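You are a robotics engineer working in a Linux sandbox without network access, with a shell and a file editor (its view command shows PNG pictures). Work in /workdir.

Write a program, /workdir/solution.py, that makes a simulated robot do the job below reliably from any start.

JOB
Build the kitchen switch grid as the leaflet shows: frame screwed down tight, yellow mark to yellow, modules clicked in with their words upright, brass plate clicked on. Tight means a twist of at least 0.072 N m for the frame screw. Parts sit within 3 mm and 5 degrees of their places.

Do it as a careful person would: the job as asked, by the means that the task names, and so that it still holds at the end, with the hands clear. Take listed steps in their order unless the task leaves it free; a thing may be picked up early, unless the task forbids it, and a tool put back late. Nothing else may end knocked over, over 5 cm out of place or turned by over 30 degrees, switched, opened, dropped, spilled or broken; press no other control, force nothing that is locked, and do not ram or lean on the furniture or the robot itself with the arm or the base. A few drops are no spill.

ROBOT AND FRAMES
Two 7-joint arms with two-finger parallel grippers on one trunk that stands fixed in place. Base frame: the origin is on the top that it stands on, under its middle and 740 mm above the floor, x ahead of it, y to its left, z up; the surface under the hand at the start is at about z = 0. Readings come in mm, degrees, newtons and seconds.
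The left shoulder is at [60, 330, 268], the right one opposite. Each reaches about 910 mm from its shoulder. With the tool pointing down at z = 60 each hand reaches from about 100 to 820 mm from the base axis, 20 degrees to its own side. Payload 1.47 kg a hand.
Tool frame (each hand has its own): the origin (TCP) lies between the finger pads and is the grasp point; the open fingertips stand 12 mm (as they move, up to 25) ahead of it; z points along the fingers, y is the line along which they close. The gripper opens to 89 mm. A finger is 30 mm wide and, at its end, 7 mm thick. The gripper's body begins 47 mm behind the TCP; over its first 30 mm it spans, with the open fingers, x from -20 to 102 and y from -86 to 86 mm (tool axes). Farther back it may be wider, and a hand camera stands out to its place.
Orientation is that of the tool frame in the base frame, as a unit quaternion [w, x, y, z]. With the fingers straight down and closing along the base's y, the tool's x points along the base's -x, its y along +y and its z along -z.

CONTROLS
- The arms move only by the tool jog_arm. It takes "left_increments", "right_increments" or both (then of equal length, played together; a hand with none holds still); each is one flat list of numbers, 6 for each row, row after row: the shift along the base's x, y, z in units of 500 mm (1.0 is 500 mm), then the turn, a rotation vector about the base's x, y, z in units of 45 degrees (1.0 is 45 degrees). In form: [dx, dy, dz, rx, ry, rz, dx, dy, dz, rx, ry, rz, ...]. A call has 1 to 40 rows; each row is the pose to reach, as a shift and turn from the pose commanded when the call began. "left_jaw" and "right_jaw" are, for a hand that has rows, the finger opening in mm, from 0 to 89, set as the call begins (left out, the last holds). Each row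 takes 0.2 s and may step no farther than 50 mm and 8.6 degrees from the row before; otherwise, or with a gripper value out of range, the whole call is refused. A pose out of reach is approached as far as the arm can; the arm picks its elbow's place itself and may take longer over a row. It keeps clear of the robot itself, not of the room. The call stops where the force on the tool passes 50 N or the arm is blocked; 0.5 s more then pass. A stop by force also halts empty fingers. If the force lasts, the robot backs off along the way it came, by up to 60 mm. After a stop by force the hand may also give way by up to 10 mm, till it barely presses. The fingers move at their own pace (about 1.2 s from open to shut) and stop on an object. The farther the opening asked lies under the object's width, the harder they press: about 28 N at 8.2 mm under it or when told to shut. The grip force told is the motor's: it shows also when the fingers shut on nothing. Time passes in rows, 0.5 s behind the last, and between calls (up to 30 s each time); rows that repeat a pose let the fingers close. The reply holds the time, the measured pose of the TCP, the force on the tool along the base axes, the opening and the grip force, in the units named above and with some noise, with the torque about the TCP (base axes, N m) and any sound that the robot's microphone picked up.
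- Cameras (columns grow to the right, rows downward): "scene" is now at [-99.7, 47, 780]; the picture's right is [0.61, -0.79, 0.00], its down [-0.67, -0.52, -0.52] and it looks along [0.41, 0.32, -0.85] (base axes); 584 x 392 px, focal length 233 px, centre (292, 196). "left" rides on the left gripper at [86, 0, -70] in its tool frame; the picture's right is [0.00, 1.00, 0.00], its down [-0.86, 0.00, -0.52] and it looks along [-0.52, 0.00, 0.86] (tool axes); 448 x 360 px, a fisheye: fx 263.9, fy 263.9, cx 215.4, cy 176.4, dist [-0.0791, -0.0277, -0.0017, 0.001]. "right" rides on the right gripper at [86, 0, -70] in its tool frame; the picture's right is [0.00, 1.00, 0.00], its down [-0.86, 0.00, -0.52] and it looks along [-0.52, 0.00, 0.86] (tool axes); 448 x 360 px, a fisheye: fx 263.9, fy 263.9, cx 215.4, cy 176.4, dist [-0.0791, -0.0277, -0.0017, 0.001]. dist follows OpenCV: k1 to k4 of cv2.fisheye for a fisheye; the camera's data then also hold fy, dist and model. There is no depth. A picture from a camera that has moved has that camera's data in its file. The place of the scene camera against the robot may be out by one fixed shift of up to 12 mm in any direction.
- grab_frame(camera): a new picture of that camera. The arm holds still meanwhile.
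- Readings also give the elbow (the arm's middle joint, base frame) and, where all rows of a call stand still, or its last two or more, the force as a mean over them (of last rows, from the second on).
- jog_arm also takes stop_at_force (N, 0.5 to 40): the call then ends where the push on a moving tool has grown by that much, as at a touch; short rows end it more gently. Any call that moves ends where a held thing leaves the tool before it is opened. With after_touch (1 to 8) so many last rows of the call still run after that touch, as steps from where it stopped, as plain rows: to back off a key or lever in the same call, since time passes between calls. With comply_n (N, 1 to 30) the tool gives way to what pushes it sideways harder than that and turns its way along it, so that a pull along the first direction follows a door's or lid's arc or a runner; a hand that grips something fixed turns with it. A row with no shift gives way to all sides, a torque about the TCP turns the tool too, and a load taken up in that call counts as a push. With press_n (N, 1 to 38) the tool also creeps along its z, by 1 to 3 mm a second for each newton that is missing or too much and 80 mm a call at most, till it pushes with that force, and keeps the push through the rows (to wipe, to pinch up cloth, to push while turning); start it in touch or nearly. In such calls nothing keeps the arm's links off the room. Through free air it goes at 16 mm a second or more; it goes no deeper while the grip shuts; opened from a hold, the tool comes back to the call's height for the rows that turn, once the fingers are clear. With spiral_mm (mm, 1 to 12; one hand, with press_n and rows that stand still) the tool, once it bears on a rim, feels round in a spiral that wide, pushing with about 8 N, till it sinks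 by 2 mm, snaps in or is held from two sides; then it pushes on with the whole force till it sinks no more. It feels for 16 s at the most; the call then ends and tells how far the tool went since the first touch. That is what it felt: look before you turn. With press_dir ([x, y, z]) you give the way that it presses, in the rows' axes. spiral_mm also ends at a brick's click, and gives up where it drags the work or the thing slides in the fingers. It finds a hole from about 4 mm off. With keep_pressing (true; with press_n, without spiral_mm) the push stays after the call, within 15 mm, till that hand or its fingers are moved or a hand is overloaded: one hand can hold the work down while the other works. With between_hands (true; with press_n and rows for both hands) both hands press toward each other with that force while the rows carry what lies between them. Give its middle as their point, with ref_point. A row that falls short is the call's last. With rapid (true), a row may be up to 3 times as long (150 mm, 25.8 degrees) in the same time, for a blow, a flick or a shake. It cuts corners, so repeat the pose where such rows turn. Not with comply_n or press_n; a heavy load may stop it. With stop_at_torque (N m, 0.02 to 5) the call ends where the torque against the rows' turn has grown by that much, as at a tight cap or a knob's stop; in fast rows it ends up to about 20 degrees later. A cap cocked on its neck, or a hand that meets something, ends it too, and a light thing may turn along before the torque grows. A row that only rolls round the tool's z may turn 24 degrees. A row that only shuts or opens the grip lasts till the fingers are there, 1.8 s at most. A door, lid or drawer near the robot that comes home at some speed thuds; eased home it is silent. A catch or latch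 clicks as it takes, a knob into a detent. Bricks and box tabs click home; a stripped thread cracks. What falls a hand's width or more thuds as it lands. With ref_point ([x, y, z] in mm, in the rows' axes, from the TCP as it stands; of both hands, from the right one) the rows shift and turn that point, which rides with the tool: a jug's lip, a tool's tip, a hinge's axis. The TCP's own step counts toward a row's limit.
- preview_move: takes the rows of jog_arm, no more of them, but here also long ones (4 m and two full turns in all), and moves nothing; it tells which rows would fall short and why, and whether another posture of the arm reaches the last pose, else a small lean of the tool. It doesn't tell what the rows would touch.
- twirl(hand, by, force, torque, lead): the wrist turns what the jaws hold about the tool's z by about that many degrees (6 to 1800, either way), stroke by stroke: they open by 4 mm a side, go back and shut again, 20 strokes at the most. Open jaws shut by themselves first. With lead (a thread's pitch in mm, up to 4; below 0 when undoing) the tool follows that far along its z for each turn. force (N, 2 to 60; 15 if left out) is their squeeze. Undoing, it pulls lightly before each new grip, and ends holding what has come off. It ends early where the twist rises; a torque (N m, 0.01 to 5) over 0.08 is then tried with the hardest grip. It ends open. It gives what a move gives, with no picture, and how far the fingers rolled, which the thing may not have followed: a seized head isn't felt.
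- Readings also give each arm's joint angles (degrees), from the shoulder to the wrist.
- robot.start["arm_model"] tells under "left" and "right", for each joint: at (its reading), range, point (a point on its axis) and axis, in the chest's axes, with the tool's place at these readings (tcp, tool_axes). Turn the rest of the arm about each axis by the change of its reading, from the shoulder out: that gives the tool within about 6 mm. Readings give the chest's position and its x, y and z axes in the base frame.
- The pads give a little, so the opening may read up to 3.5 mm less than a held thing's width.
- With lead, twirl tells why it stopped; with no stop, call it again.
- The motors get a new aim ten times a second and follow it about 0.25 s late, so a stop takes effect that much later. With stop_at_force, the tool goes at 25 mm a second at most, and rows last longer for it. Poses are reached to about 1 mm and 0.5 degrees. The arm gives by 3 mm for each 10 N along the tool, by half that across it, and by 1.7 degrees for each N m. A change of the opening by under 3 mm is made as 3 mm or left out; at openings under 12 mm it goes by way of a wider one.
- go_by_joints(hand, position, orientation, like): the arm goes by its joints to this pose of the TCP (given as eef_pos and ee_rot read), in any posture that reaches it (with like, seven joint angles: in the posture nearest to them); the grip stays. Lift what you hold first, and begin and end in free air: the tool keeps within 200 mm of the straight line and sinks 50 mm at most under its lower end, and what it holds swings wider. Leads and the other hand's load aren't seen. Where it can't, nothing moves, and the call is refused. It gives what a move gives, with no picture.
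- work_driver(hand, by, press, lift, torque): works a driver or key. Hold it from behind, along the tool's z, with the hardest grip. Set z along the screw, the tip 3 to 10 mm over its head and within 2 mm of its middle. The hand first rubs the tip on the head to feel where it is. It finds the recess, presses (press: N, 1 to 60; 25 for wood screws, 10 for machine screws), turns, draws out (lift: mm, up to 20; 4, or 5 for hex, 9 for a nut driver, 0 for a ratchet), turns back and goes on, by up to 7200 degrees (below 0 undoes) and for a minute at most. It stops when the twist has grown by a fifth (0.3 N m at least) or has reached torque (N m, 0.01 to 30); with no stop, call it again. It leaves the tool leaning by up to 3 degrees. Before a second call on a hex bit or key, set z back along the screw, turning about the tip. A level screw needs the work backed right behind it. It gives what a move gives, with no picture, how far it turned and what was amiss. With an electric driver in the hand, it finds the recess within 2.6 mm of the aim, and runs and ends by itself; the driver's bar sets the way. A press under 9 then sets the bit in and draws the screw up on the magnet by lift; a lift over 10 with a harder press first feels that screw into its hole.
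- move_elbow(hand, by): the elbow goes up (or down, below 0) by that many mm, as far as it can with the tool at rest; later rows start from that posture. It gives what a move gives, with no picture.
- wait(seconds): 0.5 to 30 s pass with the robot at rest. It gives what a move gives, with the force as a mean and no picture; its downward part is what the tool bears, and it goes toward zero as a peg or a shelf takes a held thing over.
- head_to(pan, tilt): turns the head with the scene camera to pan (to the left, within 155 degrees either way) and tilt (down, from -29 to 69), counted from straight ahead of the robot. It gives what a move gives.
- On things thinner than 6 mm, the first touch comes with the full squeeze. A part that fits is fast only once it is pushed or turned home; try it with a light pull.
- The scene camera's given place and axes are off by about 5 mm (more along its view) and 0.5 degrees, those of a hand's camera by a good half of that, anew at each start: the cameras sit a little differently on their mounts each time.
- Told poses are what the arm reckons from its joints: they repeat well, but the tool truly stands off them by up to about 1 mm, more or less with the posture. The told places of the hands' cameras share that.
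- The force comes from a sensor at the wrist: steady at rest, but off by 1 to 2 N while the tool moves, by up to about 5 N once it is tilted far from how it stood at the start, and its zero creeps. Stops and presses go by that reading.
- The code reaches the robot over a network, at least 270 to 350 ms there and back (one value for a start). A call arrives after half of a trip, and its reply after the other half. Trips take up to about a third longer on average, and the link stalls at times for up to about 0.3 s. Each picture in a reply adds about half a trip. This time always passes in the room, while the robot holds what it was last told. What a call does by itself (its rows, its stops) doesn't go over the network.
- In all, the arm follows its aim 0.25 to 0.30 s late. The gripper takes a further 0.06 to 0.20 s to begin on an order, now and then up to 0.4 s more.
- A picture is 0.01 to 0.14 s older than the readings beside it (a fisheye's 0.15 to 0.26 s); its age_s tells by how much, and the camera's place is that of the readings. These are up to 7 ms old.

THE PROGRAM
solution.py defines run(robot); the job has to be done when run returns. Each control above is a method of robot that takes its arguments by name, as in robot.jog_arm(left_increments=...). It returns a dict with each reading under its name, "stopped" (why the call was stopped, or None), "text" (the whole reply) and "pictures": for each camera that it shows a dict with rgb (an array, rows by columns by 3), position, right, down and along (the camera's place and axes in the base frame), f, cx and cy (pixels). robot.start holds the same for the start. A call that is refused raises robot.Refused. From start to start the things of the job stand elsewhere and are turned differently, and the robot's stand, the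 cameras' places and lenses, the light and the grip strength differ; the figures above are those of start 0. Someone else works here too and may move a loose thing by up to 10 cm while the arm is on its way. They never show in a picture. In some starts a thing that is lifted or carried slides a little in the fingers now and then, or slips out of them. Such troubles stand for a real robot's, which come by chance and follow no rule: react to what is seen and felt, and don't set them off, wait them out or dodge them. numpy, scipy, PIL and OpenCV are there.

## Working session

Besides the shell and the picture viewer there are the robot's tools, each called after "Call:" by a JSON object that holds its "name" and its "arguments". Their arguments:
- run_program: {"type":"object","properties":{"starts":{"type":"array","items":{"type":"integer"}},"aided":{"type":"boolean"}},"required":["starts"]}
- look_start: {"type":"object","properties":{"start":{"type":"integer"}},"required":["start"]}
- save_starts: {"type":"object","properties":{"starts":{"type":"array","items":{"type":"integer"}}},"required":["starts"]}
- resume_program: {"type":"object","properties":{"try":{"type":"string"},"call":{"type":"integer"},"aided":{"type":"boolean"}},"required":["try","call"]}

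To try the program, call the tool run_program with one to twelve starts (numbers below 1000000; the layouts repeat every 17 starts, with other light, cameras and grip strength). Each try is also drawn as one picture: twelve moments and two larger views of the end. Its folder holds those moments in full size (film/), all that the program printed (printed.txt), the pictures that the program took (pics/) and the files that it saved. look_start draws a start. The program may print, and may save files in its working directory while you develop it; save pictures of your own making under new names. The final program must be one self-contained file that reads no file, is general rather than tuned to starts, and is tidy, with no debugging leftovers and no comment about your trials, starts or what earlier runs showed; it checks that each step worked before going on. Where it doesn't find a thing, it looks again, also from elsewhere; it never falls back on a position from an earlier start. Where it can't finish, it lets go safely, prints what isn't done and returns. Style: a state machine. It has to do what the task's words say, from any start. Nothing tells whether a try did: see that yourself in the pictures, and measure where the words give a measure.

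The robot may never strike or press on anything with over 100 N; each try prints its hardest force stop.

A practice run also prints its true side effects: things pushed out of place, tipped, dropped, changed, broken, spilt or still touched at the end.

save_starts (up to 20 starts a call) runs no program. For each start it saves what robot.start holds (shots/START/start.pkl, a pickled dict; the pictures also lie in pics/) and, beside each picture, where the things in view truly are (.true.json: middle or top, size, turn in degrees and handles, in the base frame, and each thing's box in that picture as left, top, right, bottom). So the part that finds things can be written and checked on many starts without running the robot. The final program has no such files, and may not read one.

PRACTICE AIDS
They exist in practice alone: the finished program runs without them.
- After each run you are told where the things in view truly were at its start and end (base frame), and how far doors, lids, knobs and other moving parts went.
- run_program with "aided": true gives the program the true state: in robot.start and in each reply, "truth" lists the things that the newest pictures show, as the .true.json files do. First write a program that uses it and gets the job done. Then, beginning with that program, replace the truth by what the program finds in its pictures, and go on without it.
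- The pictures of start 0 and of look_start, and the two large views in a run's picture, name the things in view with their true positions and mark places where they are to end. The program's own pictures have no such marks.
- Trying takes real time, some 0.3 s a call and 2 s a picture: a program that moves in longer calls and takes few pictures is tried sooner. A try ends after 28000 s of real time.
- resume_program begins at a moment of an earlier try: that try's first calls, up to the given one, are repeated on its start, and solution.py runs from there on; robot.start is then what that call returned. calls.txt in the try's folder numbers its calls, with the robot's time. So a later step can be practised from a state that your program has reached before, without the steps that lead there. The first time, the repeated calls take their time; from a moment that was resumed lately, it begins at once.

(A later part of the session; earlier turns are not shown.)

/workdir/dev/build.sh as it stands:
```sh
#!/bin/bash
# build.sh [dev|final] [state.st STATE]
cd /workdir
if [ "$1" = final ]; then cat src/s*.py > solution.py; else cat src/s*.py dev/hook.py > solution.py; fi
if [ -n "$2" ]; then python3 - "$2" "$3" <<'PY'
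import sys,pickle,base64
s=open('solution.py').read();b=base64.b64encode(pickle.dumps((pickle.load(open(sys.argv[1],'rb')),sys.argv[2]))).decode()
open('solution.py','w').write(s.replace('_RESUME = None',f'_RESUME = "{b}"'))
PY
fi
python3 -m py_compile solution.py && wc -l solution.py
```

```bash
cd /workdir; cat src/s70_fit.py src/s80_job.py
```

```text
# ---------------------------------------------------------------- fitting the parts

TIGHT = 0.2        # N m; well over the 0.072 that is asked and far from harming the thread
PITCH = 0.7        # of the screws
SNAPPED = 6.5      # a module that has not snapped in yet stands higher than this over its seat


class Fitter:
    """The steps of the leaflet, each for a thing that a hand holds end-on."""

    def __init__(self, rig, bench, hands):
        self.rig, self.bench, self.hands = rig, bench, hands

    def side_view(self, hand, point):
        """The other hand's picture of a point, taken across this hand's own line of sight."""
        other, own = OTHER[hand], heading(-self.rig.tool(hand)[:3, 0])
        self.rig.jaws(other, 89)
        runs = [[eye_on(point, distance, own + yaw, tilt)] for distance, tilt in ((250, 25), (300, 20), (340, 5))
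                for yaw in (90, -90, 65, -65, 115, -115, 40, -40, 140, -140)]
        try:
            self.rig.reach(other, runs, gap=25, together=True)
        except Refusal:
            return []
        return [self.bench.snap(other)]

    def come_over(self, thing, seat, above):
        """Carry a held thing to some way over its seat; gives the pose of the seat that suits the arm."""
        rig, bench, hand = self.rig, self.bench, thing.hand
        outward = bench.box[:3, 3] - rig.arms[hand].foot
        seats = sorted(bench.seats(thing.kind, seat), key=lambda T: -outward @ (T @ inverse(thing.in_hand))[:3, 0])
        runs = [[shift(z=z) @ T @ inverse(thing.in_hand) for z in (above + 35, -5)] for T in seats]
        if rig.postures(hand, runs, skip=bench.built())[1].max() <= 0:
            raise Askew(f'the {hand} hand cannot fit the {thing.name} from this grip')
        seat = seats[rig.reach(hand, runs, skip=bench.built())]
        rig.move(hand, shift(z=above + 6) @ seat @ inverse(thing.in_hand))
        return seat

    def line_up(self, thing, place, above):
        """Bring a held thing to hang right over its seat; gives the tool's pose that would seat it."""
        rig, bench, hand = self.rig, self.bench, thing.hand
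        seat = self.come_over(thing, place, above)
        goal = seat @ inverse(thing.in_hand)
        for _ in range(3):
            self.hands.check_hold(thing)
            views = [bench.snap(hand)] + self.side_view(hand, apply(seat, (0, 0, 15)))
            off = bench.measure_held(thing, views, True)[0]
            before, goal = goal, off @ seat @ inverse(thing.in_hand)
            if -goal[2, 2] < np.cos(np.radians(20)):
                raise Askew(f'the {thing.name} sits askew in the fingers')
            if not rig.allows(hand, shift(z=-12) @ goal):
                rig.park(OTHER[hand], rig.joints(hand))
            rig.move(hand, shift(z=above) @ goal, 10)
            if np.less(apart(before, goal), (4, 3)).all():
                break
        return goal

    def feel_in(self, thing, goal, force, inside, stuck):
        """Lower a thing to a touch; feel round if it then stands more than 'inside' over its seat."""
        rig, hand = self.rig, thing.hand
        rig.touch(hand, shift(z=-4) @ goal, 3, 1.5)
        self.hands.check_hold(thing)
        if rig.over(hand, goal) > inside:
            rig.jog(hand, hold=2, press_n=force, spiral_mm=3, press_dir=[0, 0, -1])
        if rig.over(hand, goal) > stuck:
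            rig.ease(hand)
            self.hands.withdraw(hand, 40)
            raise Trouble(f'the {thing.name} does not go into its place')

    def click_home(self, hand, goal):
        """Press ever harder till it clicks, with all that the arm may give if need be."""
        rig = self.rig
        clicked = any(rig.press(hand, force, rows, give) for force, rows, give
                      in ((5, 3, 2), (14, 8, 2), (26, 8, 3), (38, 8, 3), (38, 8, 1.5)))
        for _ in range(0 if clicked else 3):
            reply = rig.jog(hand, rig.tool(hand) @ shift(z=1.2), hold=2, comply_n=2)
            clicked = clicks(reply)
            if clicked or reply['stopped']:
                break
        return clicked and rig.over(hand, goal) < SNAPPED

    def stand_over(self, point, opening, yaws, above=14):
        """Bring the nearer hand, empty, over a point of the assembly; gives it and its pose with the tips there."""
        rig, tips = self.rig, point + finger_reach(opening) * Z
        trouble = None
        for hand in sorted(HANDS, key=lambda h: np.linalg.norm(rig.tool(h)[:3, 3] - tips)):
            rig.jaws(hand, opening)
            goals = sorted((down(tips, yaw) for yaw in yaws), key=lambda T: apart(T, rig.tool(hand))[1])
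            try:
                goal = goals[rig.reach(hand, [[shift(z=35) @ T, T] for T in goals], skip=self.bench.built())]
                rig.move(hand, shift(z=above) @ goal)
                return hand, goal
            except Refusal as refusal:
                trouble = refusal
        raise trouble

    def frame(self, thing):
        hand = thing.hand
        self.feel_in(thing, self.line_up(thing, thing.seat, 20), 6, 2, 2.5)
        self.rig.ease(hand)
        self.hands.let_go(thing)
        self.hands.withdraw(hand, 110)
        self.bench.frame = self.bench.see_seated(thing, hand)
        self.bench.lay(thing, self.bench.frame)

    def screw(self, thing):
        """Feel the screw into its hole."""
        goal = self.line_up(thing, thing.seat, 27)
        self.feel_in(thing, goal, 3, 4.5, 12)
        self.rig.ease(thing.hand)
        self.bench.lay(thing, goal @ thing.in_hand)
        self.hands.let_go(thing, 20)

    def run_down(self, screw):
        """Turn a screw that stands in its hole down with the fingers."""
        rig = self.rig
        hand = min(HANDS, key=lambda h: np.linalg.norm(rig.tool(h)[:3, 3] - screw.last))

        def upright(position):
            return down(position, heading(-rig.tool(hand)[:3, 0]))

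        goal = upright(screw.pose[:3, 3] + finger_reach(20) * Z)
        if apart(goal, rig.tool(hand))[0] < 20:
            rig.move(hand, shift(z=8) @ goal, 3)
        else:
            hand, goal = self.stand_over(screw.pose[:3, 3], 20, range(0, 360, 45))
        rig.touch(hand, shift(z=-4) @ goal, 2, 1)
        goal = shift(z=rig.over(hand, goal)) @ goal
        rig.move(hand, shift(z=3) @ goal)
        if abs(rig.jaws(hand, 0) - screw.grip.width) > 2:
            rig.jaws(hand, 20)
            self.hands.withdraw(hand, 40)
            self.bench.forget(screw)
            raise Trouble(f'the {screw.name} does not stand in its hole')
        screw.done = True    # wherever the fingers leave off, the driver takes over
        for lead in (PITCH, PITCH / 10, PITCH / 10, PITCH / 10):    # lower down the fingers would meet the frame
            why = rig.call('twirl', hand=hand, by=950, force=15, lead=lead)['stopped'] or ''
            rig.aim[hand] = rig.tool(hand)
            if rig.width(hand) < 4 or any(float(twist) > 0.04 for twist in re.findall(r'([\d.]+) N m', why)):
                break
            rig.move(hand, upright(goal[:3, 3] + 1.3 * Z))
        rig.jaws(hand, 20)
        self.hands.withdraw(hand, 40)

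    def tighten(self, driver, screw):
        rig, hand = self.rig, driver.hand
        for _ in range(4):
            goal = self.line_up(driver, np.add(screw.seat, (0, 0, 4)), 8)
            reply = rig.call('work_driver', hand=hand, by=2400, press=10, lift=4, torque=TIGHT)
            rig.aim[hand], low = rig.tool(hand), rig.over(hand, goal) < 2.5
            rig.move(hand, shift(z=30) @ rig.tool(hand), 10)
            if 'twist' in (reply['stopped'] or '') and low:
                return
        raise Trouble(f'the {screw.name} does not come tight')

    def module(self, thing):
        rig, hand = self.rig, thing.hand
        goal = self.line_up(thing, thing.seat, 28)
        if word_below(thing, self.bench.snap(hand), rig.tool(hand) @ thing.in_hand) < 0:
            thing.in_hand = thing.in_hand @ turn(Z, 180)
            self.hands.withdraw(hand, 35)
            goal = self.line_up(thing, thing.seat, 28)
        self.feel_in(thing, goal, 8, 18, 18)
        clicked = self.click_home(hand, goal)
        rig.ease(hand)
        if not clicked and not (rig.touch(hand, shift(z=8) @ rig.tool(hand), 4) and rig.over(hand, goal) < SNAPPED):
            self.hands.withdraw(hand, 40)
            raise Trouble(f'the {thing.name} does not click in')
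        self.hands.let_go(thing, 42)
        self.bench.lay(thing, self.bench.seats(MODULE, thing.seat)[0])
        self.hands.withdraw(hand)

    def plate(self, thing):
        """Let the plate down over the modules' heads."""
        hand = thing.hand
        goal = self.line_up(thing, thing.seat, 24)
        self.rig.touch(hand, goal, 3, 1)
        self.hands.let_go(thing, 44)
        self.bench.lay(thing, goal @ thing.in_hand)
        self.hands.withdraw(hand, 40)

    def press_plate(self, thing):
        """Push on the plate's middle with shut fingers; if it lies on the heads, drag and rub it into place first."""
        rig, lying = self.rig, flat(*thing.pose[:2, 3], heading(thing.pose[:3, 0]))
        seat = min(self.bench.seats(PLATE, thing.seat), key=lambda T: apart(T, lying)[1])
        lying[2, 3] = seat[2, 3]
        hand, start = self.stand_over(lying[:3, 3], 0, heading(lying[:3, 0]) + np.array([0, 180]), 22)
        goal = seat @ inverse(lying) @ start
        self.bench.forget(thing)
        rig.touch(hand, shift(z=-2) @ start, 3, 1)
        rig.press(hand, 4, 3)
        if rig.over(hand, goal) > 4:
            rig.jog(hand, shift(z=rig.over(hand, goal)) @ goal, 1.5, 2, press_n=5)
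        for radius in (1.0, 2.0, 3.0):
            if rig.over(hand, goal) > 4:
                rig.rub(hand, radius, 5)
        clicked = rig.over(hand, goal) < 4 and self.click_home(hand, goal)
        self.hands.withdraw(hand, 110)
        if not clicked:
            raise Trouble('the plate does not click on')
        self.bench.lay(thing, self.bench.see_seated(thing, hand))


# ---------------------------------------------------------------- the state machine

class State(Enum):
    FIND_BOX = auto()
    SURVEY = auto()
    NEXT = auto()
    FIND = auto()
    PICK = auto()
    HAND_OVER = auto()
    SHIFT = auto()
    RAKE = auto()
    FIT = auto()
    SECURE = auto()
    PUT_BACK = auto()
    RECOVER = auto()
    GIVE_UP = auto()
    CLEAR = auto()
    END = auto()


MOST_TROUBLES, MOST_TURNS = 16, 70     # in one step of the leaflet


class Job:
    """Each state is a method that does its part, checks it and names the next state."""

    def __init__(self, robot):
        self.rig = Rig(robot)
        self.things = leaflet_steps()
        self.bench = Bench(self.rig, self.things)
        self.hands = Hands(self.rig, self.bench)
        self.fitter = Fitter(self.rig, self.bench, self.hands)
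        self.thing = self.trouble = None
        self.troubles, self.turns, self.surveyed, self.tight = 0, 0, False, []

    def run(self, state=State.FIND_BOX):
        while state is not State.END:
            try:
                state = getattr(self, state.name.lower())()
            except (Trouble, ValueError, IndexError) as trouble:    # the last two: a picture made no sense
                print(f'{state.name}: {trouble}')
                self.trouble, self.troubles = trouble, self.troubles + 1
                state = {State.GIVE_UP: State.CLEAR, State.CLEAR: State.END}.get(
                    state, State.RECOVER if self.troubles < MOST_TROUBLES else State.GIVE_UP)
        self.report()

    def report(self):
        undone = [f'{thing.name} not fitted' for thing in self.things if not thing.done and thing.kind is not DRIVER]
        undone += [f'{screw.name} not tight' for screw in self.loose_screws()]
        undone += [f'{thing.name} not put back' for thing in self.things if thing.kind is DRIVER and self.astray(thing)]
        print('Not done: ' + ', '.join(undone) if undone else 'The switch grid is built.')

    def loose_screws(self):
        return [thing for thing in self.things if thing.kind is SCREW and thing not in self.tight]

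    @staticmethod
    def astray(tool):
        if tool.home is None or tool.pose is None:
            return tool.home is not None
        return np.linalg.norm(apply(tool.pose, DRIVER_CENTRE) - apply(tool.home, DRIVER_CENTRE)) > 40 \
            or tool.pose[:3, 2] @ tool.home[:3, 2] < np.cos(np.radians(22))

    def find_box(self):
        for pan, tilt in ((None, None), (0, 58), (35, 58), (-35, 58), (0, 40)):
            if pan is not None:
                self.rig.call('head_to', pan=pan, tilt=tilt)
            if self.bench.spot_box(self.bench.snap('scene')):
                return State.SURVEY
        raise Trouble('the box and the leaflet are not in sight')

    def survey(self):
        bench, views = self.bench, []
        for hand in HANDS:
            ahead = heading(bench.box[:3, 3] - self.rig.arms[hand].foot)
            for yaw, tilt in ((-110, 0), (-30, -5), (40, 5), (110, -10)):
                views += bench.look(apply(bench.box, (0, 0, 45)), 215, tilt, (ahead + yaw, ahead + 0.7 * yaw), (hand,))
        views += bench.sweep()
        bench.calibrate(views)
        bench.survey(views)
        self.surveyed = True
        return State.NEXT

    def next(self):
        """Choose what to do from how the first unfinished thing lies or is held."""
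        thing = next((thing for thing in self.things
                      if not thing.done or thing.kind is DRIVER and self.astray(thing)), None)
        if thing is not self.thing:
            self.thing, self.troubles, self.turns = thing, 0, 0
        self.turns += 1
        if thing is None:
            return State.CLEAR
        if self.turns > MOST_TURNS:
            return State.GIVE_UP
        if thing.hand is None:
            if thing.pose is not None and thing.rest is None:
                return State.SECURE
            if thing.pose is None:
                return State.FIND
            return State.RAKE if thing.tries_at(thing.last) % 3 == 2 else State.PICK
        if thing.grip.use == 'fit':
            return State.HAND_OVER if thing.done else State.FIT
        if thing.done:
            return State.PUT_BACK if self.hands.can_put_back(thing, thing.hand, thing.grip) else State.SHIFT
        return State.HAND_OVER if thing.grip.use == 'pass' else State.SHIFT

    def find(self):
        thing = self.thing
        self.bench.find(thing)
        if thing.kind is PLATE and np.linalg.norm(thing.last - apply(self.bench.frame, thing.seat)) < 45:
            thing.rest = None    # it lies on the modules, from where it is pushed into place
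        return State.NEXT

    def pick(self):
        self.hands.pick(self.thing)
        return State.NEXT

    def hand_over(self):
        self.hands.hand_over(self.thing)
        return State.NEXT

    def shift(self):
        self.hands.set_aside(self.thing)
        return State.NEXT

    def rake(self):
        thing = self.thing
        thing.home = thing.pose if thing.home is None else thing.home
        thing.tries += (thing.last,)
        try:
            if thing.kind not in PANELS:
                self.hands.rake(thing)
            elif thing.pose[2, 2] < np.cos(np.radians(12)):
                self.hands.push_off(thing)
        finally:
            self.bench.forget(thing)
        return State.NEXT

    def fit(self):
        thing, fitter = self.thing, self.fitter
        if thing.kind is DRIVER:
            for screw in self.loose_screws():
                fitter.tighten(thing, screw)
                self.tight.append(screw)
        else:
            {FRAME: fitter.frame, SCREW: fitter.screw, MODULE: fitter.module, PLATE: fitter.plate}[thing.kind](thing)
        thing.done = thing.kind not in (SCREW, PLATE)
        return State.NEXT

    def secure(self):
        """Fasten a screw or the plate, which the hand has only put in place."""
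        (self.fitter.run_down if self.thing.kind is SCREW else self.fitter.press_plate)(self.thing)
        self.thing.done = True
        return State.NEXT

    def put_back(self):
        self.hands.put_down(self.thing, homes(self.thing), DRIVER.rests[0])
        return State.NEXT

    def recover(self):
        """Get the hands free, and see whether the thing is still in them."""
        rig, thing = self.rig, self.thing
        if not self.surveyed:
            return State.FIND_BOX
        rig.call('wait', seconds=0.5)
        thing.misses += 1
        if thing.hand and not self.hands.holds(thing):
            self.hands.let_go(thing)
        for hand in HANDS:
            rig.ease(hand)
            rig.aim[hand] = rig.tool(hand)
            if min(rig.room_gap(hand, None)[0], rig.arm_gap(hand, None)[0]) < 12:
                rig.jog(hand, rig.tool(hand) @ shift(z=-45), 15)
        if thing.hand and (isinstance(self.trouble, Askew) or thing.misses % 3 == 0):
            return State.SHIFT
        if thing.rest and thing.doubted(thing.last):
            self.bench.forget(thing)
        elif isinstance(self.trouble, HemmedIn):
            return State.RAKE
        return State.NEXT

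    def give_up(self):
        """Put down what is held: in a free place, or else right where it is."""
        for put_down in (self.hands.set_aside, self.hands.lower):
            if self.thing and self.hands.holds(self.thing):
                with contextlib.suppress(Refusal, Askew):
                    put_down(self.thing)
        return State.CLEAR

    def clear(self):
        for hand in HANDS:
            self.rig.park(hand, self.rig.joints(OTHER[hand]))
        return State.END


def run(robot):
    Job(robot).run()
```

```bash
cd /workdir; dev/build.sh final; cd dev; (timeout 500 python3 m2.py 0 5 2>&1 | tail -8)
```

```text
2246 solution.py
The switch grid is built.
0 cpu 13 [291. 300.] lp:1/141/0 lf:3/868/24 rp:1/238/0 rf:1/280/27 sp:1/100/0 sf:1/475/152 sf:1/114/112 sf:1/339/16 sp:1/100/0 | 51
The switch grid is built.
5 cpu 18 [340.  50.] lp:1/160/0 lf:3/447/40 rs:1/134/0 rp:1/137/0 rf:1/124/26 sp:1/242/0 sf:1/222/144 sf:1/114/112 sf:1/150/26 sp:1/242/0 | 66
```

```bash
cd /workdir/dev; cat hook.py; nproc
```

```text
# ---- development hooks (never part of the final program)
import pickle as _pk, time as _time, traceback as _tb, base64 as _b64
_log = open('log.txt', 'w')
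_S = dict(n=0, job=None, truth={}, k=0)
def _say(*a):
    print(*a, file=_log, flush=True)
def _r(v, d=1): return np.round(np.asarray(v, float), d).tolist()
def _err(A, B):
    D = inverse(B) @ A; return _r(np.r_[D[:3, 3], np.degrees(Rotation.from_matrix(D[:3, :3]).as_rotvec())])
_call = Rig.call
def _call2(self, control, **k):
    try: r = _call(self, control, **k)
    except Trouble as e:
        _say('   REFUSED', control, e); raise
    _S['n'] += 1
    if control == 'preview_move':
        _say(f"  {_S['n']} preview", r['text'][:200]); return r
    if control == 'grab_frame':
        _S['truth'] = r.get('truth'); return r
    h = k.get('hand') or ('left' if 'left_increments' in k else 'right')
    o = {a: (round(b, 2) if isinstance(b, float) else b) for a, b in k.items() if a not in ('hand', 'position', 'orientation', 'like') and 'incr' not in a}
    if h + '_increments' in k: o['d'] = _r(np.array(k[h + '_increments'][-6:]) * [500, 500, 500, 45, 45, 45])
    extra = [l for l in r['text'].split('\n') if not l.startswith(('left_', 'right_', 'chest', 'head', 't:', 'stopped', 'truth', 'stops so', 'left joints', 'right joints'))]
    _say(f"  {_S['n']} t{r['t']:.0f} {control[:5]} {h[0]}", o, _r(r[h + '_eef_pos']), 'F', r[h + '_force'], 'Tz', r[h + '_ft_torque'][2], 'w', r[h + '_grip_width'], (r['stopped'] or '')[:110], *([_r(r[h + '_joint angles'], 0)] if control == 'twirl' else []), ' '.join(extra)[:260])
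    return r
Rig.call = _call2
def _state(job):
    ts = job.things; ks = lambda t: (t.kind.rests.index(t.rest) if t.rest in t.kind.rests else None)
    return dict(things=[dict(pose=t.pose, rest=ks(t), last=t.last, home=t.home, hand=t.hand, in_hand=t.in_hand, done=t.done,
                             grip=t.grip and dict(vars(t.grip))) for t in ts], boxes=job.rig.room.boxes, mounts=dict(job.rig.mounts),
                camera_shift=job.rig.camera_shift, aim=dict(job.rig.aim), load=dict(job.rig.load), pit=dict(job.rig.pit), box=job.bench.box, leaflet=job.bench.leaflet,
                frame=job.bench.frame, tight=[ts.index(t) for t in job.tight], cur=ts.index(job.thing) if job.thing else None,
                arms={h: vars(a) for h, a in job.rig.arms.items()},
                read={k: v for k, v in job.rig.now.items() if k not in ('pictures', 'text', 'truth', 'arm_model')})
def _restore(job, d):
    for t, e in zip(job.things, d['things']):
        vars(t).update(e); t.rest = None if e['rest'] is None else t.kind.rests[e['rest']]; t.grip = e['grip'] and Grip(**e['grip'])
    rig, b = job.rig, job.bench
    rig.room.boxes = d['boxes']; rig.mounts.update(d['mounts']); rig.camera_shift = d['camera_shift']; rig.aim = dict(d['aim']); rig.load = dict(d['load']); rig.pit = dict(d.get('pit') or dict.fromkeys(HANDS))
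    for h in HANDS: vars(rig.arms[h]).update(d['arms'][h])
    b.box, b.leaflet, b.frame = d['box'], d['leaflet'], d['frame']; job.tight = [job.things[i] for i in d['tight']]
    job.thing = None if d['cur'] is None else job.things[d['cur']]; job.surveyed = True
_snap = Bench.snap
def _snap2(self, camera):
    pic = self.rig.call('grab_frame', camera=camera)['pictures'][camera]
    d = dict(pic); d.update(cam=camera, truth=_S['truth'], state=_state(_S['job'])); d['read'] = d['state']['read']
    _pk.dump(d, open(f"v{_S['n']:04d}_{_S['tag']}.pkl", 'wb')); _say(f"  {_S['n']} snap {camera}")
    return View(self.rig, camera, pic)
Bench.snap = _snap2
def _wrap_state(name):
    f = getattr(Job, name)
    def g(self):
        _S['job'], _S['tag'] = self, name + ('_' + self.thing.name.replace(' ', '') if self.thing else '')
        if name != 'next':
            _say(f"== {_S['tag']} call {_S['n']} cpu {_time.process_time():.0f}")
            _pk.dump(_state(self), open(f"s{_S['n']:04d}_{_S['tag']}.st", 'wb'))
        try: return f(self)
        except Trouble as e:
            _say('!! TROUBLE', type(e).__name__, e); raise
        except Exception:
            _say(_tb.format_exc()); print(_tb.format_exc()[-500:]); return State.END
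    setattr(Job, name, g)
for _s in State:
    if _s is not State.END: _wrap_state(_s.name.lower())
_settle = Bench.settle
def _settle2(self, thing, views, point, *a):
    r = _settle(self, thing, views, point, *a); kind = thing.kind
    if self.things[0].home is not None or len(views) == 1: _say('   settle', round(r[0], 2), 'rest', kind.rests.index(r[2]), _r(apply(r[1], (0, 0, kind.middle)) - point), round(heading((r[1] @ inverse(r[2].pose))[:3, 0])))
    return r
Bench.settle = _settle2
_mh = Bench.measure_held
def _mh2(self, thing, views, over):
    before = thing.in_hand; r = _mh(self, thing, views, over); tool = views[0].tools[thing.hand]; T = tool @ thing.in_hand
    p = thing.grip.tool
    _say('   held', 'vs nominal', _err(thing.in_hand @ p, pose()), 'change', _err(thing.in_hand, before), 'offs', [_r(apply(o, T[:3, 3]) - T[:3, 3]) + [round(heading(o[:3, 0]), 2)] for o in r],
         'like', [round(float(likeness(thing.kind.shape, [v], o @ inverse(r[0]) @ T)[0]), 2) for v, o in zip(views, r)])
    return r
Bench.measure_held = _mh2
_wb = word_below
def word_below(*a):
    r = _wb(*a); _say('   word', round(float(r), 2)); return r
_pick = Hands.hover
def _hover(self, thing):
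    h, g, l = _pick(self, thing); T = thing.pose @ g.tool
    _say('   grip', h, g.use, g.width, g.opening, 'lean', round(float(np.degrees(np.arccos(min(1, -T[2, 2]))))), _r(thing.last), l); return h, g, l
Hands.hover = _hover
_RESUME = None
def run(robot):
    if _RESUME:
        d, first = _pk.loads(_b64.b64decode(_RESUME))
        class _Arm(Arm):
            def __init__(self, *a): self.foot = np.zeros(3)
        globals()['Arm'] = _Arm
        st = robot.start; st.setdefault('arm_model', dict.fromkeys(HANDS))
        for k, v in d['read'].items(): st.setdefault(k, v)
        pics = st.setdefault('pictures', {})
        for h in HANDS: pics.setdefault(h, dict(right=X, down=Y, along=Z, position=X))
        job = Job(robot); _restore(job, d)
        if first.endswith('!'):
            t0, nx = job.thing, job.next
            job.next = lambda: State.END if t0.hand and t0.grip.use == 'fit' and _S['n'] > 3 else nx()
        job.run(State[first.rstrip('!')])
    else:
        job = Job(robot); job.run()
    print('sim', job.rig.now['t'], 'calls', _S['n'])
2
```

Call:
{"name": "run_program", "arguments": {"starts": [120,121,122,123,124,125,126,127,128,129], "aided": false}}

```text
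start 120: the program ran to its end; ended at 1374 s after 477 calls; force stops 0; side effects: none; picture: runs/051_start120/film.png
truly, at the start (base frame, mm): grid frame middle [241.0, 287.0, 28.0], turned -120.0 degrees; frame screw middle [501.0, 34.0, 3.0], turned -77.0 degrees; frame screw middle [517.0, -137.0, 3.0], turned 74.0 degrees; oven switch middle [350.0, -153.0, 13.0], turned 166.0 degrees; hob switch middle [193.0, -143.0, 13.0], turned 61.0 degrees; fridge switch middle [274.0, -203.0, 13.0], turned 59.0 degrees; neon indicator middle [124.0, -232.0, 13.0], turned -4.0 degrees; fuse module middle [146.0, 70.0, 12.0], turned 107.0 degrees; fuse module middle [163.0, 138.0, 12.0], turned -167.0 degrees; brass cover plate middle [505.0, 286.0, 27.0], turned -80.0 degrees; screw block middle [415.0, -165.0, 10.0], turned -90.0 degrees; batten rest middle [505.0, 286.0, 11.0], turned -80.0 degrees; leaflet middle [655.0, -104.0, 133.0], turned -91.0 degrees; batten rest middle [241.0, 287.0, 11.0], turned -120.0 degrees; cross screwdriver middle [266.0, -390.0, 15.0], turned 17.0 degrees
truly, at the end (base frame, mm): grid frame middle [340.0, 51.0, 56.0], turned -90.0 degrees; oven switch middle [372.0, 82.0, 59.0], turned -90.0 degrees; hob switch middle [372.0, 51.0, 59.0], turned -90.0 degrees; fridge switch middle [372.0, 20.0, 60.0], turned -90.0 degrees; neon indicator middle [310.0, 82.0, 59.0], turned -90.0 degrees; fuse module middle [309.0, 20.0, 58.0], turned -91.0 degrees; fuse module middle [309.0, 51.0, 58.0], turned -90.0 degrees; brass cover plate middle [340.0, 51.0, 67.0], turned -90.0 degrees; cross screwdriver middle [283.0, -388.0, 15.0], turned 16.0 degrees; batten rest middle [241.0, 287.0, 11.0], turned -120.0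 degrees; batten rest middle [505.0, 287.0, 11.0], turned -80.0 degrees; screw block middle [415.0, -165.0, 10.0], turned -90.0 degrees; masking tape middle [690.0, 630.0, 13.0], turned -90.0 degrees
The switch grid is built.

start 121: the program ran to its end; ended at 1986 s after 797 calls; force stops 0; side effects: none; picture: runs/051_start121/film.png
truly, at the start (base frame, mm): grid frame middle [300.0, 282.0, 28.0], turned -114.0 degrees; frame screw middle [303.0, -154.0, 3.0], turned 179.0 degrees; frame screw middle [389.0, 153.0, 3.0], turned -94.0 degrees; oven switch middle [213.0, -13.0, 13.0], turned -20.0 degrees; hob switch middle [498.0, -16.0, 13.0], turned 71.0 degrees; fridge switch middle [346.0, -225.0, 13.0], turned 94.0 degrees; neon indicator middle [218.0, -300.0, 13.0], turned -73.0 degrees; fuse module middle [198.0, -93.0, 12.0], turned 7.0 degrees; fuse module middle [479.0, -83.0, 12.0], turned -50.0 degrees; brass cover plate middle [527.0, 239.0, 27.0], turned -80.0 degrees; batten rest middle [527.0, 239.0, 11.0], turned -80.0 degrees; batten rest middle [300.0, 282.0, 11.0], turned -114.0 degrees; screw block middle [415.0, -215.0, 10.0], turned -90.0 degrees; leaflet middle [647.0, -139.0, 133.0], turned -92.0 degrees; cross screwdriver middle [345.0, -422.0, 15.0], turned -35.0 degrees
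truly, at the end (base frame, mm): grid frame middle [341.0, 1.0, 56.0], turned -90.0 degrees; frame screw middle [340.0, 56.0, 54.0], turned 146.0 degrees; frame screw middle [340.0, -56.0, 54.0], turned 150.0 degrees; oven switch middle [372.0, 32.0, 60.0], turned -90.0 degrees; hob switch middle [372.0, 1.0, 60.0], turned -90.0 degrees; fridge switch middle [369.0, -31.0, 71.0], turned -90.0 degrees; neon indicator middle [218.0, -300.0, 13.0], turned -73.0 degrees; fuse module middle [198.0, -93.0, 12.0], turned 7.0 degrees; fuse module middle [479.0, -83.0, 12.0], turned -50.0 degrees; brass cover plate middle [527.0, 239.0, 27.0], turned -80.0 degrees; cross screwdriver middle [347.0, -419.0, 15.0], turned -35.0 degrees; batten rest middle [300.0, 282.0, 11.0], turned -114.0 degrees; screw block middle [415.0, -215.0, 10.0], turned -90.0 degrees; batten rest middle [527.0, 239.0, 11.0], turned -80.0 degrees; masking tape middle [690.0, 580.0, 13.0], turned -90.0 degrees
FIT: the left hand was stopped: stopped in row 2 (left hand): the held thing left the tool; the commanded pose is now the measured one
PICK: the fridge switch is not where it was
PICK: the fridge switch is not where it was
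PICK: the fridge switch is not where it was
PICK: the fridge switch is not where it was
PICK: the fridge switch is not where it was
PICK: the fridge switch is not where it was
PICK: the fridge switch is not where it was
PICK: the fridge switch is not where it was
PICK: the fridge switch is not where it was
PICK: the right hand was stopped: stopped in row 4 (right hand): the held thing left the tool; the commanded pose is now the measured one
PICK: the fridge switch is not where it was
PICK: the fridge switch is not where it was
PICK: the fridge switch looks different each time
PICK: the fridge switch looks different each time
PICK: the fridge switch is not where it was
Not done: fridge switch not fitted, neon not fitted, middle fuse not fitted, right fuse not fitted, brass plate not fitted

start 122: the program ran to its end; ended at 1538 s after 576 calls; force stops 0; side effects: none; picture: runs/051_start122/film.png
truly, at the start (base frame, mm): grid frame middle [295.0, 185.0, 28.0], turned -117.0 degrees; frame screw middle [352.0, -349.0, 3.0], turned -22.0 degrees; frame screw middle [470.0, -345.0, 3.0], turned -160.0 degrees; oven switch middle [119.0, -220.0, 13.0], turned -55.0 degrees; hob switch middle [140.0, -140.0, 13.0], turned -61.0 degrees; fridge switch middle [256.0, -220.0, 13.0], turned -121.0 degrees; neon indicator middle [434.0, -395.0, 13.0], turned -4.0 degrees; fuse module middle [189.0, -230.0, 12.0], turned 169.0 degrees; fuse module middle [476.0, 44.0, 12.0], turned 19.0 degrees; brass cover plate middle [542.0, 188.0, 27.0], turned -73.0 degrees; screw block middle [415.0, -265.0, 10.0], turned -90.0 degrees; leaflet middle [661.0, -199.0, 133.0], turned -89.0 degrees; cross screwdriver middle [209.0, -463.0, 15.0], turned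 -30.0 degrees; batten rest middle [542.0, 188.0, 11.0], turned -73.0 degrees; batten rest middle [295.0, 185.0, 11.0], turned -117.0 degrees
truly, at the end (base frame, mm): grid frame middle [340.0, -51.0, 56.0], turned -90.0 degrees; oven switch middle [371.0, -19.0, 59.0], turned -90.0 degrees; hob switch middle [371.0, -50.0, 59.0], turned -90.0 degrees; fridge switch middle [371.0, -81.0, 60.0], turned -90.0 degrees; neon indicator middle [309.0, -20.0, 59.0], turned -90.0 degrees; fuse module middle [309.0, -82.0, 58.0], turned -90.0 degrees; fuse module middle [309.0, -51.0, 58.0], turned -89.0 degrees; brass cover plate middle [340.0, -51.0, 67.0], turned -90.0 degrees; cross screwdriver middle [221.0, -475.0, 15.0], turned -32.0 degrees; screw block middle [415.0, -265.0, 10.0], turned -90.0 degrees; masking tape middle [690.0, 530.0, 13.0], turned -90.0 degrees; batten rest middle [295.0, 185.0, 11.0], turned -117.0 degrees
PICK: the fingers close to 0.0 mm on the left screw
PICK: the left screw is not where it was
The switch grid is built.

start 123: the program ran to its end; ended at 1382 s after 500 calls; force stops 0; side effects: none; picture: runs/051_start123/film.png
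truly, at the start (base frame, mm): grid frame middle [189.0, 181.0, 28.0], turned -119.0 degrees; frame screw middle [217.0, -218.0, 3.0], turned 123.0 degrees; frame screw middle [478.0, -253.0, 3.0], turned -82.0 degrees; oven switch middle [205.0, -380.0, 13.0], turned -44.0 degrees; hob switch middle [211.0, -295.0, 13.0], turned 102.0 degrees; fridge switch middle [321.0, -303.0, 13.0], turned 70.0 degrees; neon indicator middle [480.0, -137.0, 13.0], turned -56.0 degrees; fuse module middle [344.0, -232.0, 12.0], turned 89.0 degrees; fuse module middle [213.0, -21.0, 12.0], turned 137.0 degrees; brass cover plate middle [489.0, 228.0, 27.0], turned -79.0 degrees; screw block middle [415.0, -265.0, 10.0], turned -90.0 degrees; cross screwdriver middle [383.0, -470.0, 15.0], turned -29.0 degrees; leaflet middle [625.0, -170.0, 133.0], turned -92.0 degrees; batten rest middle [489.0, 228.0, 11.0], turned -79.0 degrees; batten rest middle [189.0, 181.0, 11.0], turned -119.0 degrees
truly, at the end (base frame, mm): grid frame middle [340.0, -50.0, 56.0], turned -90.0 degrees; oven switch middle [371.0, -19.0, 59.0], turned -90.0 degrees; hob switch middle [372.0, -50.0, 59.0], turned -90.0 degrees; fridge switch middle [372.0, -81.0, 59.0], turned -90.0 degrees; neon indicator middle [309.0, -20.0, 59.0], turned -90.0 degrees; fuse module middle [310.0, -82.0, 58.0], turned -90.0 degrees; fuse module middle [310.0, -51.0, 58.0], turned -89.0 degrees; brass cover plate middle [340.0, -50.0, 67.0], turned -89.0 degrees; cross screwdriver middle [382.0, -468.0, 15.0], turned -29.0 degrees; screw block middle [415.0, -265.0, 10.0], turned -90.0 degrees; batten rest middle [489.0, 228.0, 11.0], turned -79.0 degrees; masking tape middle [690.0, 530.0, 13.0], turned -90.0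 degrees
The switch grid is built.

start 124: the program ran to its end; ended at 1396 s after 521 calls; force stops 0; side effects: none; picture: runs/051_start124/film.png
truly, at the start (base frame, mm): grid frame middle [253.0, 316.0, 28.0], turned -113.0 degrees; frame screw middle [439.0, -92.0, 3.0], turned -55.0 degrees; frame screw middle [349.0, -263.0, 3.0], turned -51.0 degrees; oven switch middle [493.0, -20.0, 13.0], turned -158.0 degrees; hob switch middle [132.0, 109.0, 13.0], turned 146.0 degrees; fridge switch middle [279.0, -246.0, 13.0], turned 176.0 degrees; neon indicator middle [103.0, -35.0, 13.0], turned -170.0 degrees; fuse module middle [170.0, -18.0, 12.0], turned -80.0 degrees; fuse module middle [497.0, -173.0, 12.0], turned -17.0 degrees; brass cover plate middle [460.0, 328.0, 27.0], turned -87.0 degrees; screw block middle [415.0, -165.0, 10.0], turned -90.0 degrees; leaflet middle [648.0, -138.0, 133.0], turned -88.0 degrees; batten rest middle [460.0, 328.0, 11.0], turned -87.0 degrees; cross screwdriver middle [370.0, -345.0, 15.0], turned -13.0 degrees; batten rest middle [253.0, 316.0, 11.0], turned -113.0 degrees
truly, at the end (base frame, mm): grid frame middle [340.0, 49.0, 56.0], turned -90.0 degrees; oven switch middle [371.0, 80.0, 59.0], turned -90.0 degrees; hob switch middle [371.0, 49.0, 60.0], turned -90.0 degrees; fridge switch middle [371.0, 18.0, 60.0], turned -90.0 degrees; neon indicator middle [309.0, 80.0, 59.0], turned -90.0 degrees; fuse module middle [309.0, 49.0, 58.0], turned -90.0 degrees; fuse module middle [309.0, 18.0, 58.0], turned -90.0 degrees; brass cover plate middle [340.0, 49.0, 67.0], turned -90.0 degrees; cross screwdriver middle [371.0, -343.0, 15.0], turned -12.0 degrees; batten rest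 middle [460.0, 328.0, 11.0], turned -87.0 degrees; batten rest middle [253.0, 316.0, 11.0], turned -113.0 degrees; screw block middle [415.0, -165.0, 10.0], turned -90.0 degrees; masking tape middle [690.0, 630.0, 13.0], turned -90.0 degrees
HAND_OVER: the right arm was stopped on its way: stopped (right hand): the held thing left the tool; the commanded pose is now the measured one
The switch grid is built.

start 125: the program ran to its end; ended at 1298 s after 475 calls; force stops 0; side effects: none; picture: runs/051_start125/film.png
truly, at the start (base frame, mm): grid frame middle [227.0, 267.0, 28.0], turned -115.0 degrees; frame screw middle [270.0, -315.0, 3.0], turned -144.0 degrees; frame screw middle [130.0, -243.0, 3.0], turned 84.0 degrees; oven switch middle [222.0, -82.0, 13.0], turned -85.0 degrees; hob switch middle [156.0, -148.0, 13.0], turned 134.0 degrees; fridge switch middle [168.0, 41.0, 13.0], turned 27.0 degrees; neon indicator middle [337.0, -149.0, 13.0], turned -94.0 degrees; fuse module middle [397.0, -246.0, 12.0], turned 163.0 degrees; fuse module middle [491.0, 29.0, 12.0], turned -157.0 degrees; brass cover plate middle [475.0, 320.0, 27.0], turned -68.0 degrees; screw block middle [415.0, -165.0, 10.0], turned -90.0 degrees; leaflet middle [638.0, -50.0, 133.0], turned -90.0 degrees; cross screwdriver middle [335.0, -373.0, 15.0], turned 9.0 degrees; batten rest middle [227.0, 267.0, 11.0], turned -115.0 degrees; batten rest middle [475.0, 320.0, 11.0], turned -68.0 degrees
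truly, at the end (base frame, mm): grid frame middle [340.0, 50.0, 56.0], turned -90.0 degrees; oven switch middle [371.0, 81.0, 59.0], turned -89.0 degrees; hob switch middle [371.0, 50.0, 59.0], turned -90.0 degrees; fridge switch middle [371.0, 19.0, 59.0], turned -90.0 degrees; neon indicator middle [309.0, 81.0, 59.0], turned -90.0 degrees; fuse module middle [309.0, 19.0, 58.0], turned -90.0 degrees; fuse module middle [309.0, 50.0, 58.0], turned -90.0 degrees; brass cover plate middle [340.0, 50.0, 67.0], turned -90.0 degrees; cross screwdriver middle [351.0, -373.0, 15.0], turned 9.0 degrees; batten rest middle [475.0, 320.0, 11.0], turned -68.0 degrees; batten rest middle [227.0, 267.0, 11.0], turned -115.0 degrees; screw block middle [415.0, -165.0, 10.0], turned -90.0 degrees; masking tape middle [690.0, 630.0, 13.0], turned -90.0 degrees
The switch grid is built.

start 126: the program ran to its end; ended at 1601 s after 574 calls; force stops 1, the hardest at 110 N; side effects: none; picture: runs/051_start126/film.png
truly, at the start (base frame, mm): grid frame middle [226.0, 159.0, 28.0], turned -66.0 degrees; frame screw middle [492.0, -103.0, 3.0], turned -78.0 degrees; frame screw middle [162.0, -33.0, 3.0], turned -165.0 degrees; oven switch middle [486.0, -268.0, 13.0], turned -26.0 degrees; hob switch middle [334.0, -221.0, 13.0], turned -50.0 degrees; fridge switch middle [121.0, -123.0, 13.0], turned -2.0 degrees; neon indicator middle [180.0, -452.0, 13.0], turned -150.0 degrees; fuse module middle [234.0, -328.0, 12.0], turned -19.0 degrees; fuse module middle [485.0, -189.0, 12.0], turned -158.0 degrees; brass cover plate middle [481.0, 226.0, 27.0], turned -118.0 degrees; leaflet middle [628.0, -141.0, 133.0], turned -90.0 degrees;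 batten rest middle [481.0, 226.0, 11.0], turned -118.0 degrees; cross screwdriver middle [429.0, -447.0, 15.0], turned -30.0 degrees; screw block middle [415.0, -265.0, 10.0], turned -90.0 degrees; batten rest middle [226.0, 159.0, 11.0], turned -66.0 degrees
truly, at the end (base frame, mm): grid frame middle [340.0, -49.0, 56.0], turned -90.0 degrees; oven switch middle [371.0, -18.0, 60.0], turned -90.0 degrees; hob switch middle [371.0, -49.0, 59.0], turned -90.0 degrees; fridge switch middle [371.0, -80.0, 59.0], turned -90.0 degrees; neon indicator middle [309.0, -19.0, 59.0], turned -90.0 degrees; fuse module middle [309.0, -80.0, 58.0], turned -90.0 degrees; fuse module middle [309.0, -50.0, 58.0], turned -90.0 degrees; brass cover plate middle [340.0, -49.0, 67.0], turned -90.0 degrees; cross screwdriver middle [431.0, -445.0, 15.0], turned -31.0 degrees; screw block middle [415.0, -265.0, 10.0], turned -90.0 degrees; batten rest middle [481.0, 226.0, 11.0], turned -118.0 degrees; masking tape middle [690.0, 530.0, 13.0], turned -90.0 degrees
PICK: the fingers close to 0.0 mm on the left screw
PICK: the left screw is not where it was
PICK: the fingers close to 0.0 mm on the left screw
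PICK: no hand gets at the left screw
PICK: no hand gets at the left screw
The switch grid is built.

start 127: the program ran to its end; ended at 1374 s after 504 calls; force stops 0; side effects: none; picture: runs/051_start127/film.png
truly, at the start (base frame, mm): grid frame middle [768.0, 67.0, 28.0], turned -159.0 degrees; frame screw middle [305.0, -46.0, 3.0], turned 89.0 degrees; frame screw middle [322.0, 63.0, 3.0], turned -89.0 degrees; oven switch middle [282.0, 177.0, 13.0], turned 171.0 degrees; hob switch middle [389.0, -184.0, 13.0], turned -93.0 degrees; fridge switch middle [406.0, 136.0, 13.0], turned 97.0 degrees; neon indicator middle [231.0, -147.0, 13.0], turned -141.0 degrees; fuse module middle [603.0, 87.0, 12.0], turned -15.0 degrees; fuse module middle [506.0, 130.0, 12.0], turned -163.0 degrees; brass cover plate middle [820.0, -203.0, 27.0], turned 179.0 degrees; screw block middle [335.0, -115.0, 10.0], turned 180.0 degrees; leaflet middle [458.0, -350.0, 133.0], turned -176.0 degrees; cross screwdriver middle [127.0, 1.0, 15.0], turned -108.0 degrees
truly, at the end (base frame, mm): grid frame middle [550.0, -40.0, 56.0], turned -180.0 degrees; frame screw middle [494.0, -40.0, 54.0], turned 98.0 degrees; oven switch middle [582.0, -71.0, 59.0], turned -180.0 degrees; hob switch middle [551.0, -71.0, 59.0], turned -180.0 degrees; fridge switch middle [520.0, -71.0, 59.0], turned -180.0 degrees; neon indicator middle [581.0, -8.0, 59.0], turned -179.0 degrees; fuse module middle [550.0, -9.0, 58.0], turned -180.0 degrees; fuse module middle [519.0, -9.0, 58.0], turned -180.0 degrees; brass cover plate middle [550.0, -40.0, 67.0], turned 0.0 degrees; leaflet middle [458.0, -350.0, 133.0], turned -176.0 degrees; screw block middle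 [335.0, -115.0, 10.0], turned 180.0 degrees
SECURE: the plate does not click on
The switch grid is built.

start 128: the program ran to its end; ended at 1690 s after 677 calls; force stops 0; side effects: none; picture: runs/051_start128/film.png
truly, at the start (base frame, mm): grid frame middle [273.0, 315.0, 28.0], turned -72.0 degrees; frame screw middle [67.0, -46.0, 3.0], turned 122.0 degrees; frame screw middle [358.0, -257.0, 3.0], turned -179.0 degrees; oven switch middle [193.0, -315.0, 13.0], turned 101.0 degrees; hob switch middle [146.0, 17.0, 13.0], turned 177.0 degrees; fridge switch middle [68.0, -208.0, 13.0], turned -66.0 degrees; neon indicator middle [233.0, -206.0, 13.0], turned -165.0 degrees; fuse module middle [208.0, 141.0, 12.0], turned -72.0 degrees; fuse module middle [308.0, -194.0, 12.0], turned -109.0 degrees; brass cover plate middle [542.0, 247.0, 27.0], turned -90.0 degrees; screw block middle [415.0, -165.0, 10.0], turned -90.0 degrees; leaflet middle [581.0, -66.0, 133.0], turned -87.0 degrees; cross screwdriver middle [354.0, -363.0, 15.0], turned -6.0 degrees
truly, at the end (base frame, mm): grid frame middle [340.0, 51.0, 56.0], turned -90.0 degrees; oven switch middle [371.0, 82.0, 59.0], turned -90.0 degrees; hob switch middle [372.0, 51.0, 59.0], turned -90.0 degrees; fridge switch middle [372.0, 20.0, 59.0], turned -90.0 degrees; neon indicator middle [309.0, 81.0, 59.0], turned -89.0 degrees; fuse module middle [309.0, 50.0, 58.0], turned -90.0 degrees; fuse module middle [310.0, 19.0, 58.0], turned -90.0 degrees; brass cover plate middle [340.0, 51.0, 67.0], turned -90.0 degrees; cross screwdriver middle [355.0, -361.0, 15.0], turned -5.0 degrees; batten rest middle [273.0, 315.0, 11.0], turned -72.0 degrees; batten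 rest middle [542.0, 247.0, 11.0], turned -90.0 degrees; screw block middle [415.0, -165.0, 10.0], turned -90.0 degrees; masking tape middle [690.0, 630.0, 13.0], turned -90.0 degrees
PICK: the right screw is not where it was
PICK: the right screw is not where it was
PICK: no hand gets at the oven switch
The switch grid is built.

start 129: the program ran to its end; ended at 844 s after 314 calls; force stops 0; side effects: none; picture: runs/051_start129/film.png
truly, at the start (base frame, mm): grid frame middle [164.0, 72.0, 28.0], turned -103.0 degrees; frame screw middle [333.0, -461.0, 3.0], turned 114.0 degrees; frame screw middle [135.0, -175.0, 3.0], turned -14.0 degrees; oven switch middle [478.0, -404.0, 13.0], turned 161.0 degrees; hob switch middle [350.0, -318.0, 13.0], turned 104.0 degrees; fridge switch middle [227.0, -334.0, 13.0], turned -85.0 degrees; neon indicator middle [295.0, -406.0, 13.0], turned -105.0 degrees; fuse module middle [185.0, -110.0, 12.0], turned 38.0 degrees; fuse module middle [185.0, -258.0, 12.0], turned 123.0 degrees; brass cover plate middle [515.0, 85.0, 27.0], turned -101.0 degrees; screw block middle [415.0, -365.0, 10.0], turned -90.0 degrees; batten rest middle [515.0, 85.0, 11.0], turned -101.0 degrees; leaflet middle [639.0, -235.0, 133.0], turned -96.0 degrees; cross screwdriver middle [276.0, -584.0, 15.0], turned -5.0 degrees
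truly, at the end (base frame, mm): grid frame middle [164.0, 72.0, 28.0], turned -103.0 degrees; frame screw middle [333.0, -461.0, 3.0], turned 114.0 degrees; frame screw middle [135.0, -175.0, 3.0], turned -14.0 degrees; oven switch middle [478.0, -404.0, 13.0], turned 161.0 degrees; hob switch middle [350.0, -318.0, 13.0], turned 104.0 degrees; fridge switch middle [227.0, -334.0, 13.0], turned -85.0 degrees; neon indicator middle [295.0, -406.0, 13.0], turned -105.0 degrees; fuse module middle [185.0, -110.0, 12.0], turned 38.0 degrees; fuse module middle [185.0, -258.0, 12.0], turned 123.0 degrees; brass cover plate middle [515.0, 85.0, 27.0], turned -101.0 degrees; cross screwdriver middle [276.0, -584.0, 15.0], turned -5.0 degrees; screw block middle [415.0, -365.0, 10.0], turned -90.0 degrees; leaflet middle [639.0, -235.0, 133.0], turned -96.0 degrees; masking tape middle [690.0, 430.0, 13.0], turned -90.0 degrees
PICK: no hand gets at the frame
PICK: no hand gets at the frame
PICK: no hand gets at the frame
PICK: no hand gets at the frame
PICK: no hand gets at the frame
PICK: no hand gets at the frame
PICK: no hand gets at the frame
PICK: no hand gets at the frame
PICK: no hand gets at the frame
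PICK: no hand gets at the frame
PICK: no hand gets at the frame
PICK: no hand gets at the frame
PICK: no hand gets at the frame
PICK: no hand gets at the frame
PICK: no hand gets at the frame
PICK: no hand gets at the frame
Not done: frame not fitted, left screw not fitted, right screw not fitted, oven switch not fitted, hob switch not fitted, fridge switch not fitted, neon not fitted, middle fuse not fitted, right fuse not fitted, brass plate not fitted, left screw not tight, right screw not tight
```

```bash
cd /workdir; ls runs/051_start126 runs/051_start126/pics | head -30; grep -n -i "stop" runs/051_start126/calls.txt | head -20; head -c 1500 runs/051_start126/calls.txt; cat runs/051_start126/printed.txt
```

```text
runs/051_start126:
calls.txt
film
film.png
pics
printed.txt
solution.py

runs/051_start126/pics:
000_left.json
000_left.png
000_right.json
000_right.png
000_scene.json
000_scene.png
001_scene.json
001_scene.png
004_left.json
004_left.png
006_left.json
006_left.png
009_left.json
009_left.png
011_left.json
011_left.png
016_right.json
016_right.png
018_right.json
018_right.png
021_right.json
1 0.2 s grab_frame
2 7.3 s go_by_joints
3 7.7 s grab_frame
4 10.6 s go_by_joints
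5 11.0 s grab_frame
6 17.8 s go_by_joints
7 18.2 s grab_frame
8 20.7 s go_by_joints
9 21.1 s grab_frame
10 24.0 s go_by_joints
11 29.3 s go_by_joints
12 29.7 s grab_frame
13 32.7 s go_by_joints
14 33.1 s grab_frame
15 40.0 s go_by_joints
16 40.4 s grab_frame
17 42.7 s go_by_joints
18 43.1 s grab_frame
19 45.4 s go_by_joints
20 45.7 s grab_frame
21 48.0 s go_by_joints
22 48.4 s grab_frame
23 51.0 s go_by_joints
24 51.4 s grab_frame
25 54.4 s go_by_joints
26 56.2 s go_by_joints
27 56.6 s grab_frame
28 59.2 s go_by_joints
29 59.6 s grab_frame
30 61.8 s go_by_joints
31 62.2 s grab_frame
32 65.5 s go_by_joints
33 68.7 s go_by_joints
34 69.1 s grab_frame
35 76.5 s go_by_joints
36 76.9 s grab_frame
37 78.8 s go_by_joints
38 79.2 s grab_frame
39 81.5 s go_by_joints
40 81.9 s grab_frame
41 88.7 s go_by_joints
42 89.1 s grab_frame
43 91.3 s go_by_joints
44 91.7 s grab_frame
45 128.1 s go_by_joints
46 130.2 s jog_arm
47 130.6 s preview_move
48 130.9 s grab_frame
49 132.8 s jog_arm
50 137.3 s jog_arm
51 139.3 s jog_arm
52 141.4 s jog_arm
53 143.9 s go_by_joints
54 146.0 s jog_arm
55 146.3 s grab_frame
56 148.0 s jog_arm
57 153.2 s go_by_joints
58 153.6 s grab_frame
59 154.4 s preview_move
60 155.7 s jog_arm
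61 158.7 s jog_arm
62 168.9 s jog_arm
63 170.9 s jog_arm
64 173.2 s jog_arm
65 173.5 s grab_frame
66 177.3 s go_by_joints
67 179.4 s jog_arm
68 179.8 s preview_move
69 180.2 s grab_frame
70 182.4 s jog_arPICK: the fingers close to 0.0 mm on the left screw
PICK: the left screw is not where it was
PICK: the fingers close to 0.0 mm on the left screw
PICK: no hand gets at the left screw
PICK: no hand gets at the left screw
The switch grid is built.
```

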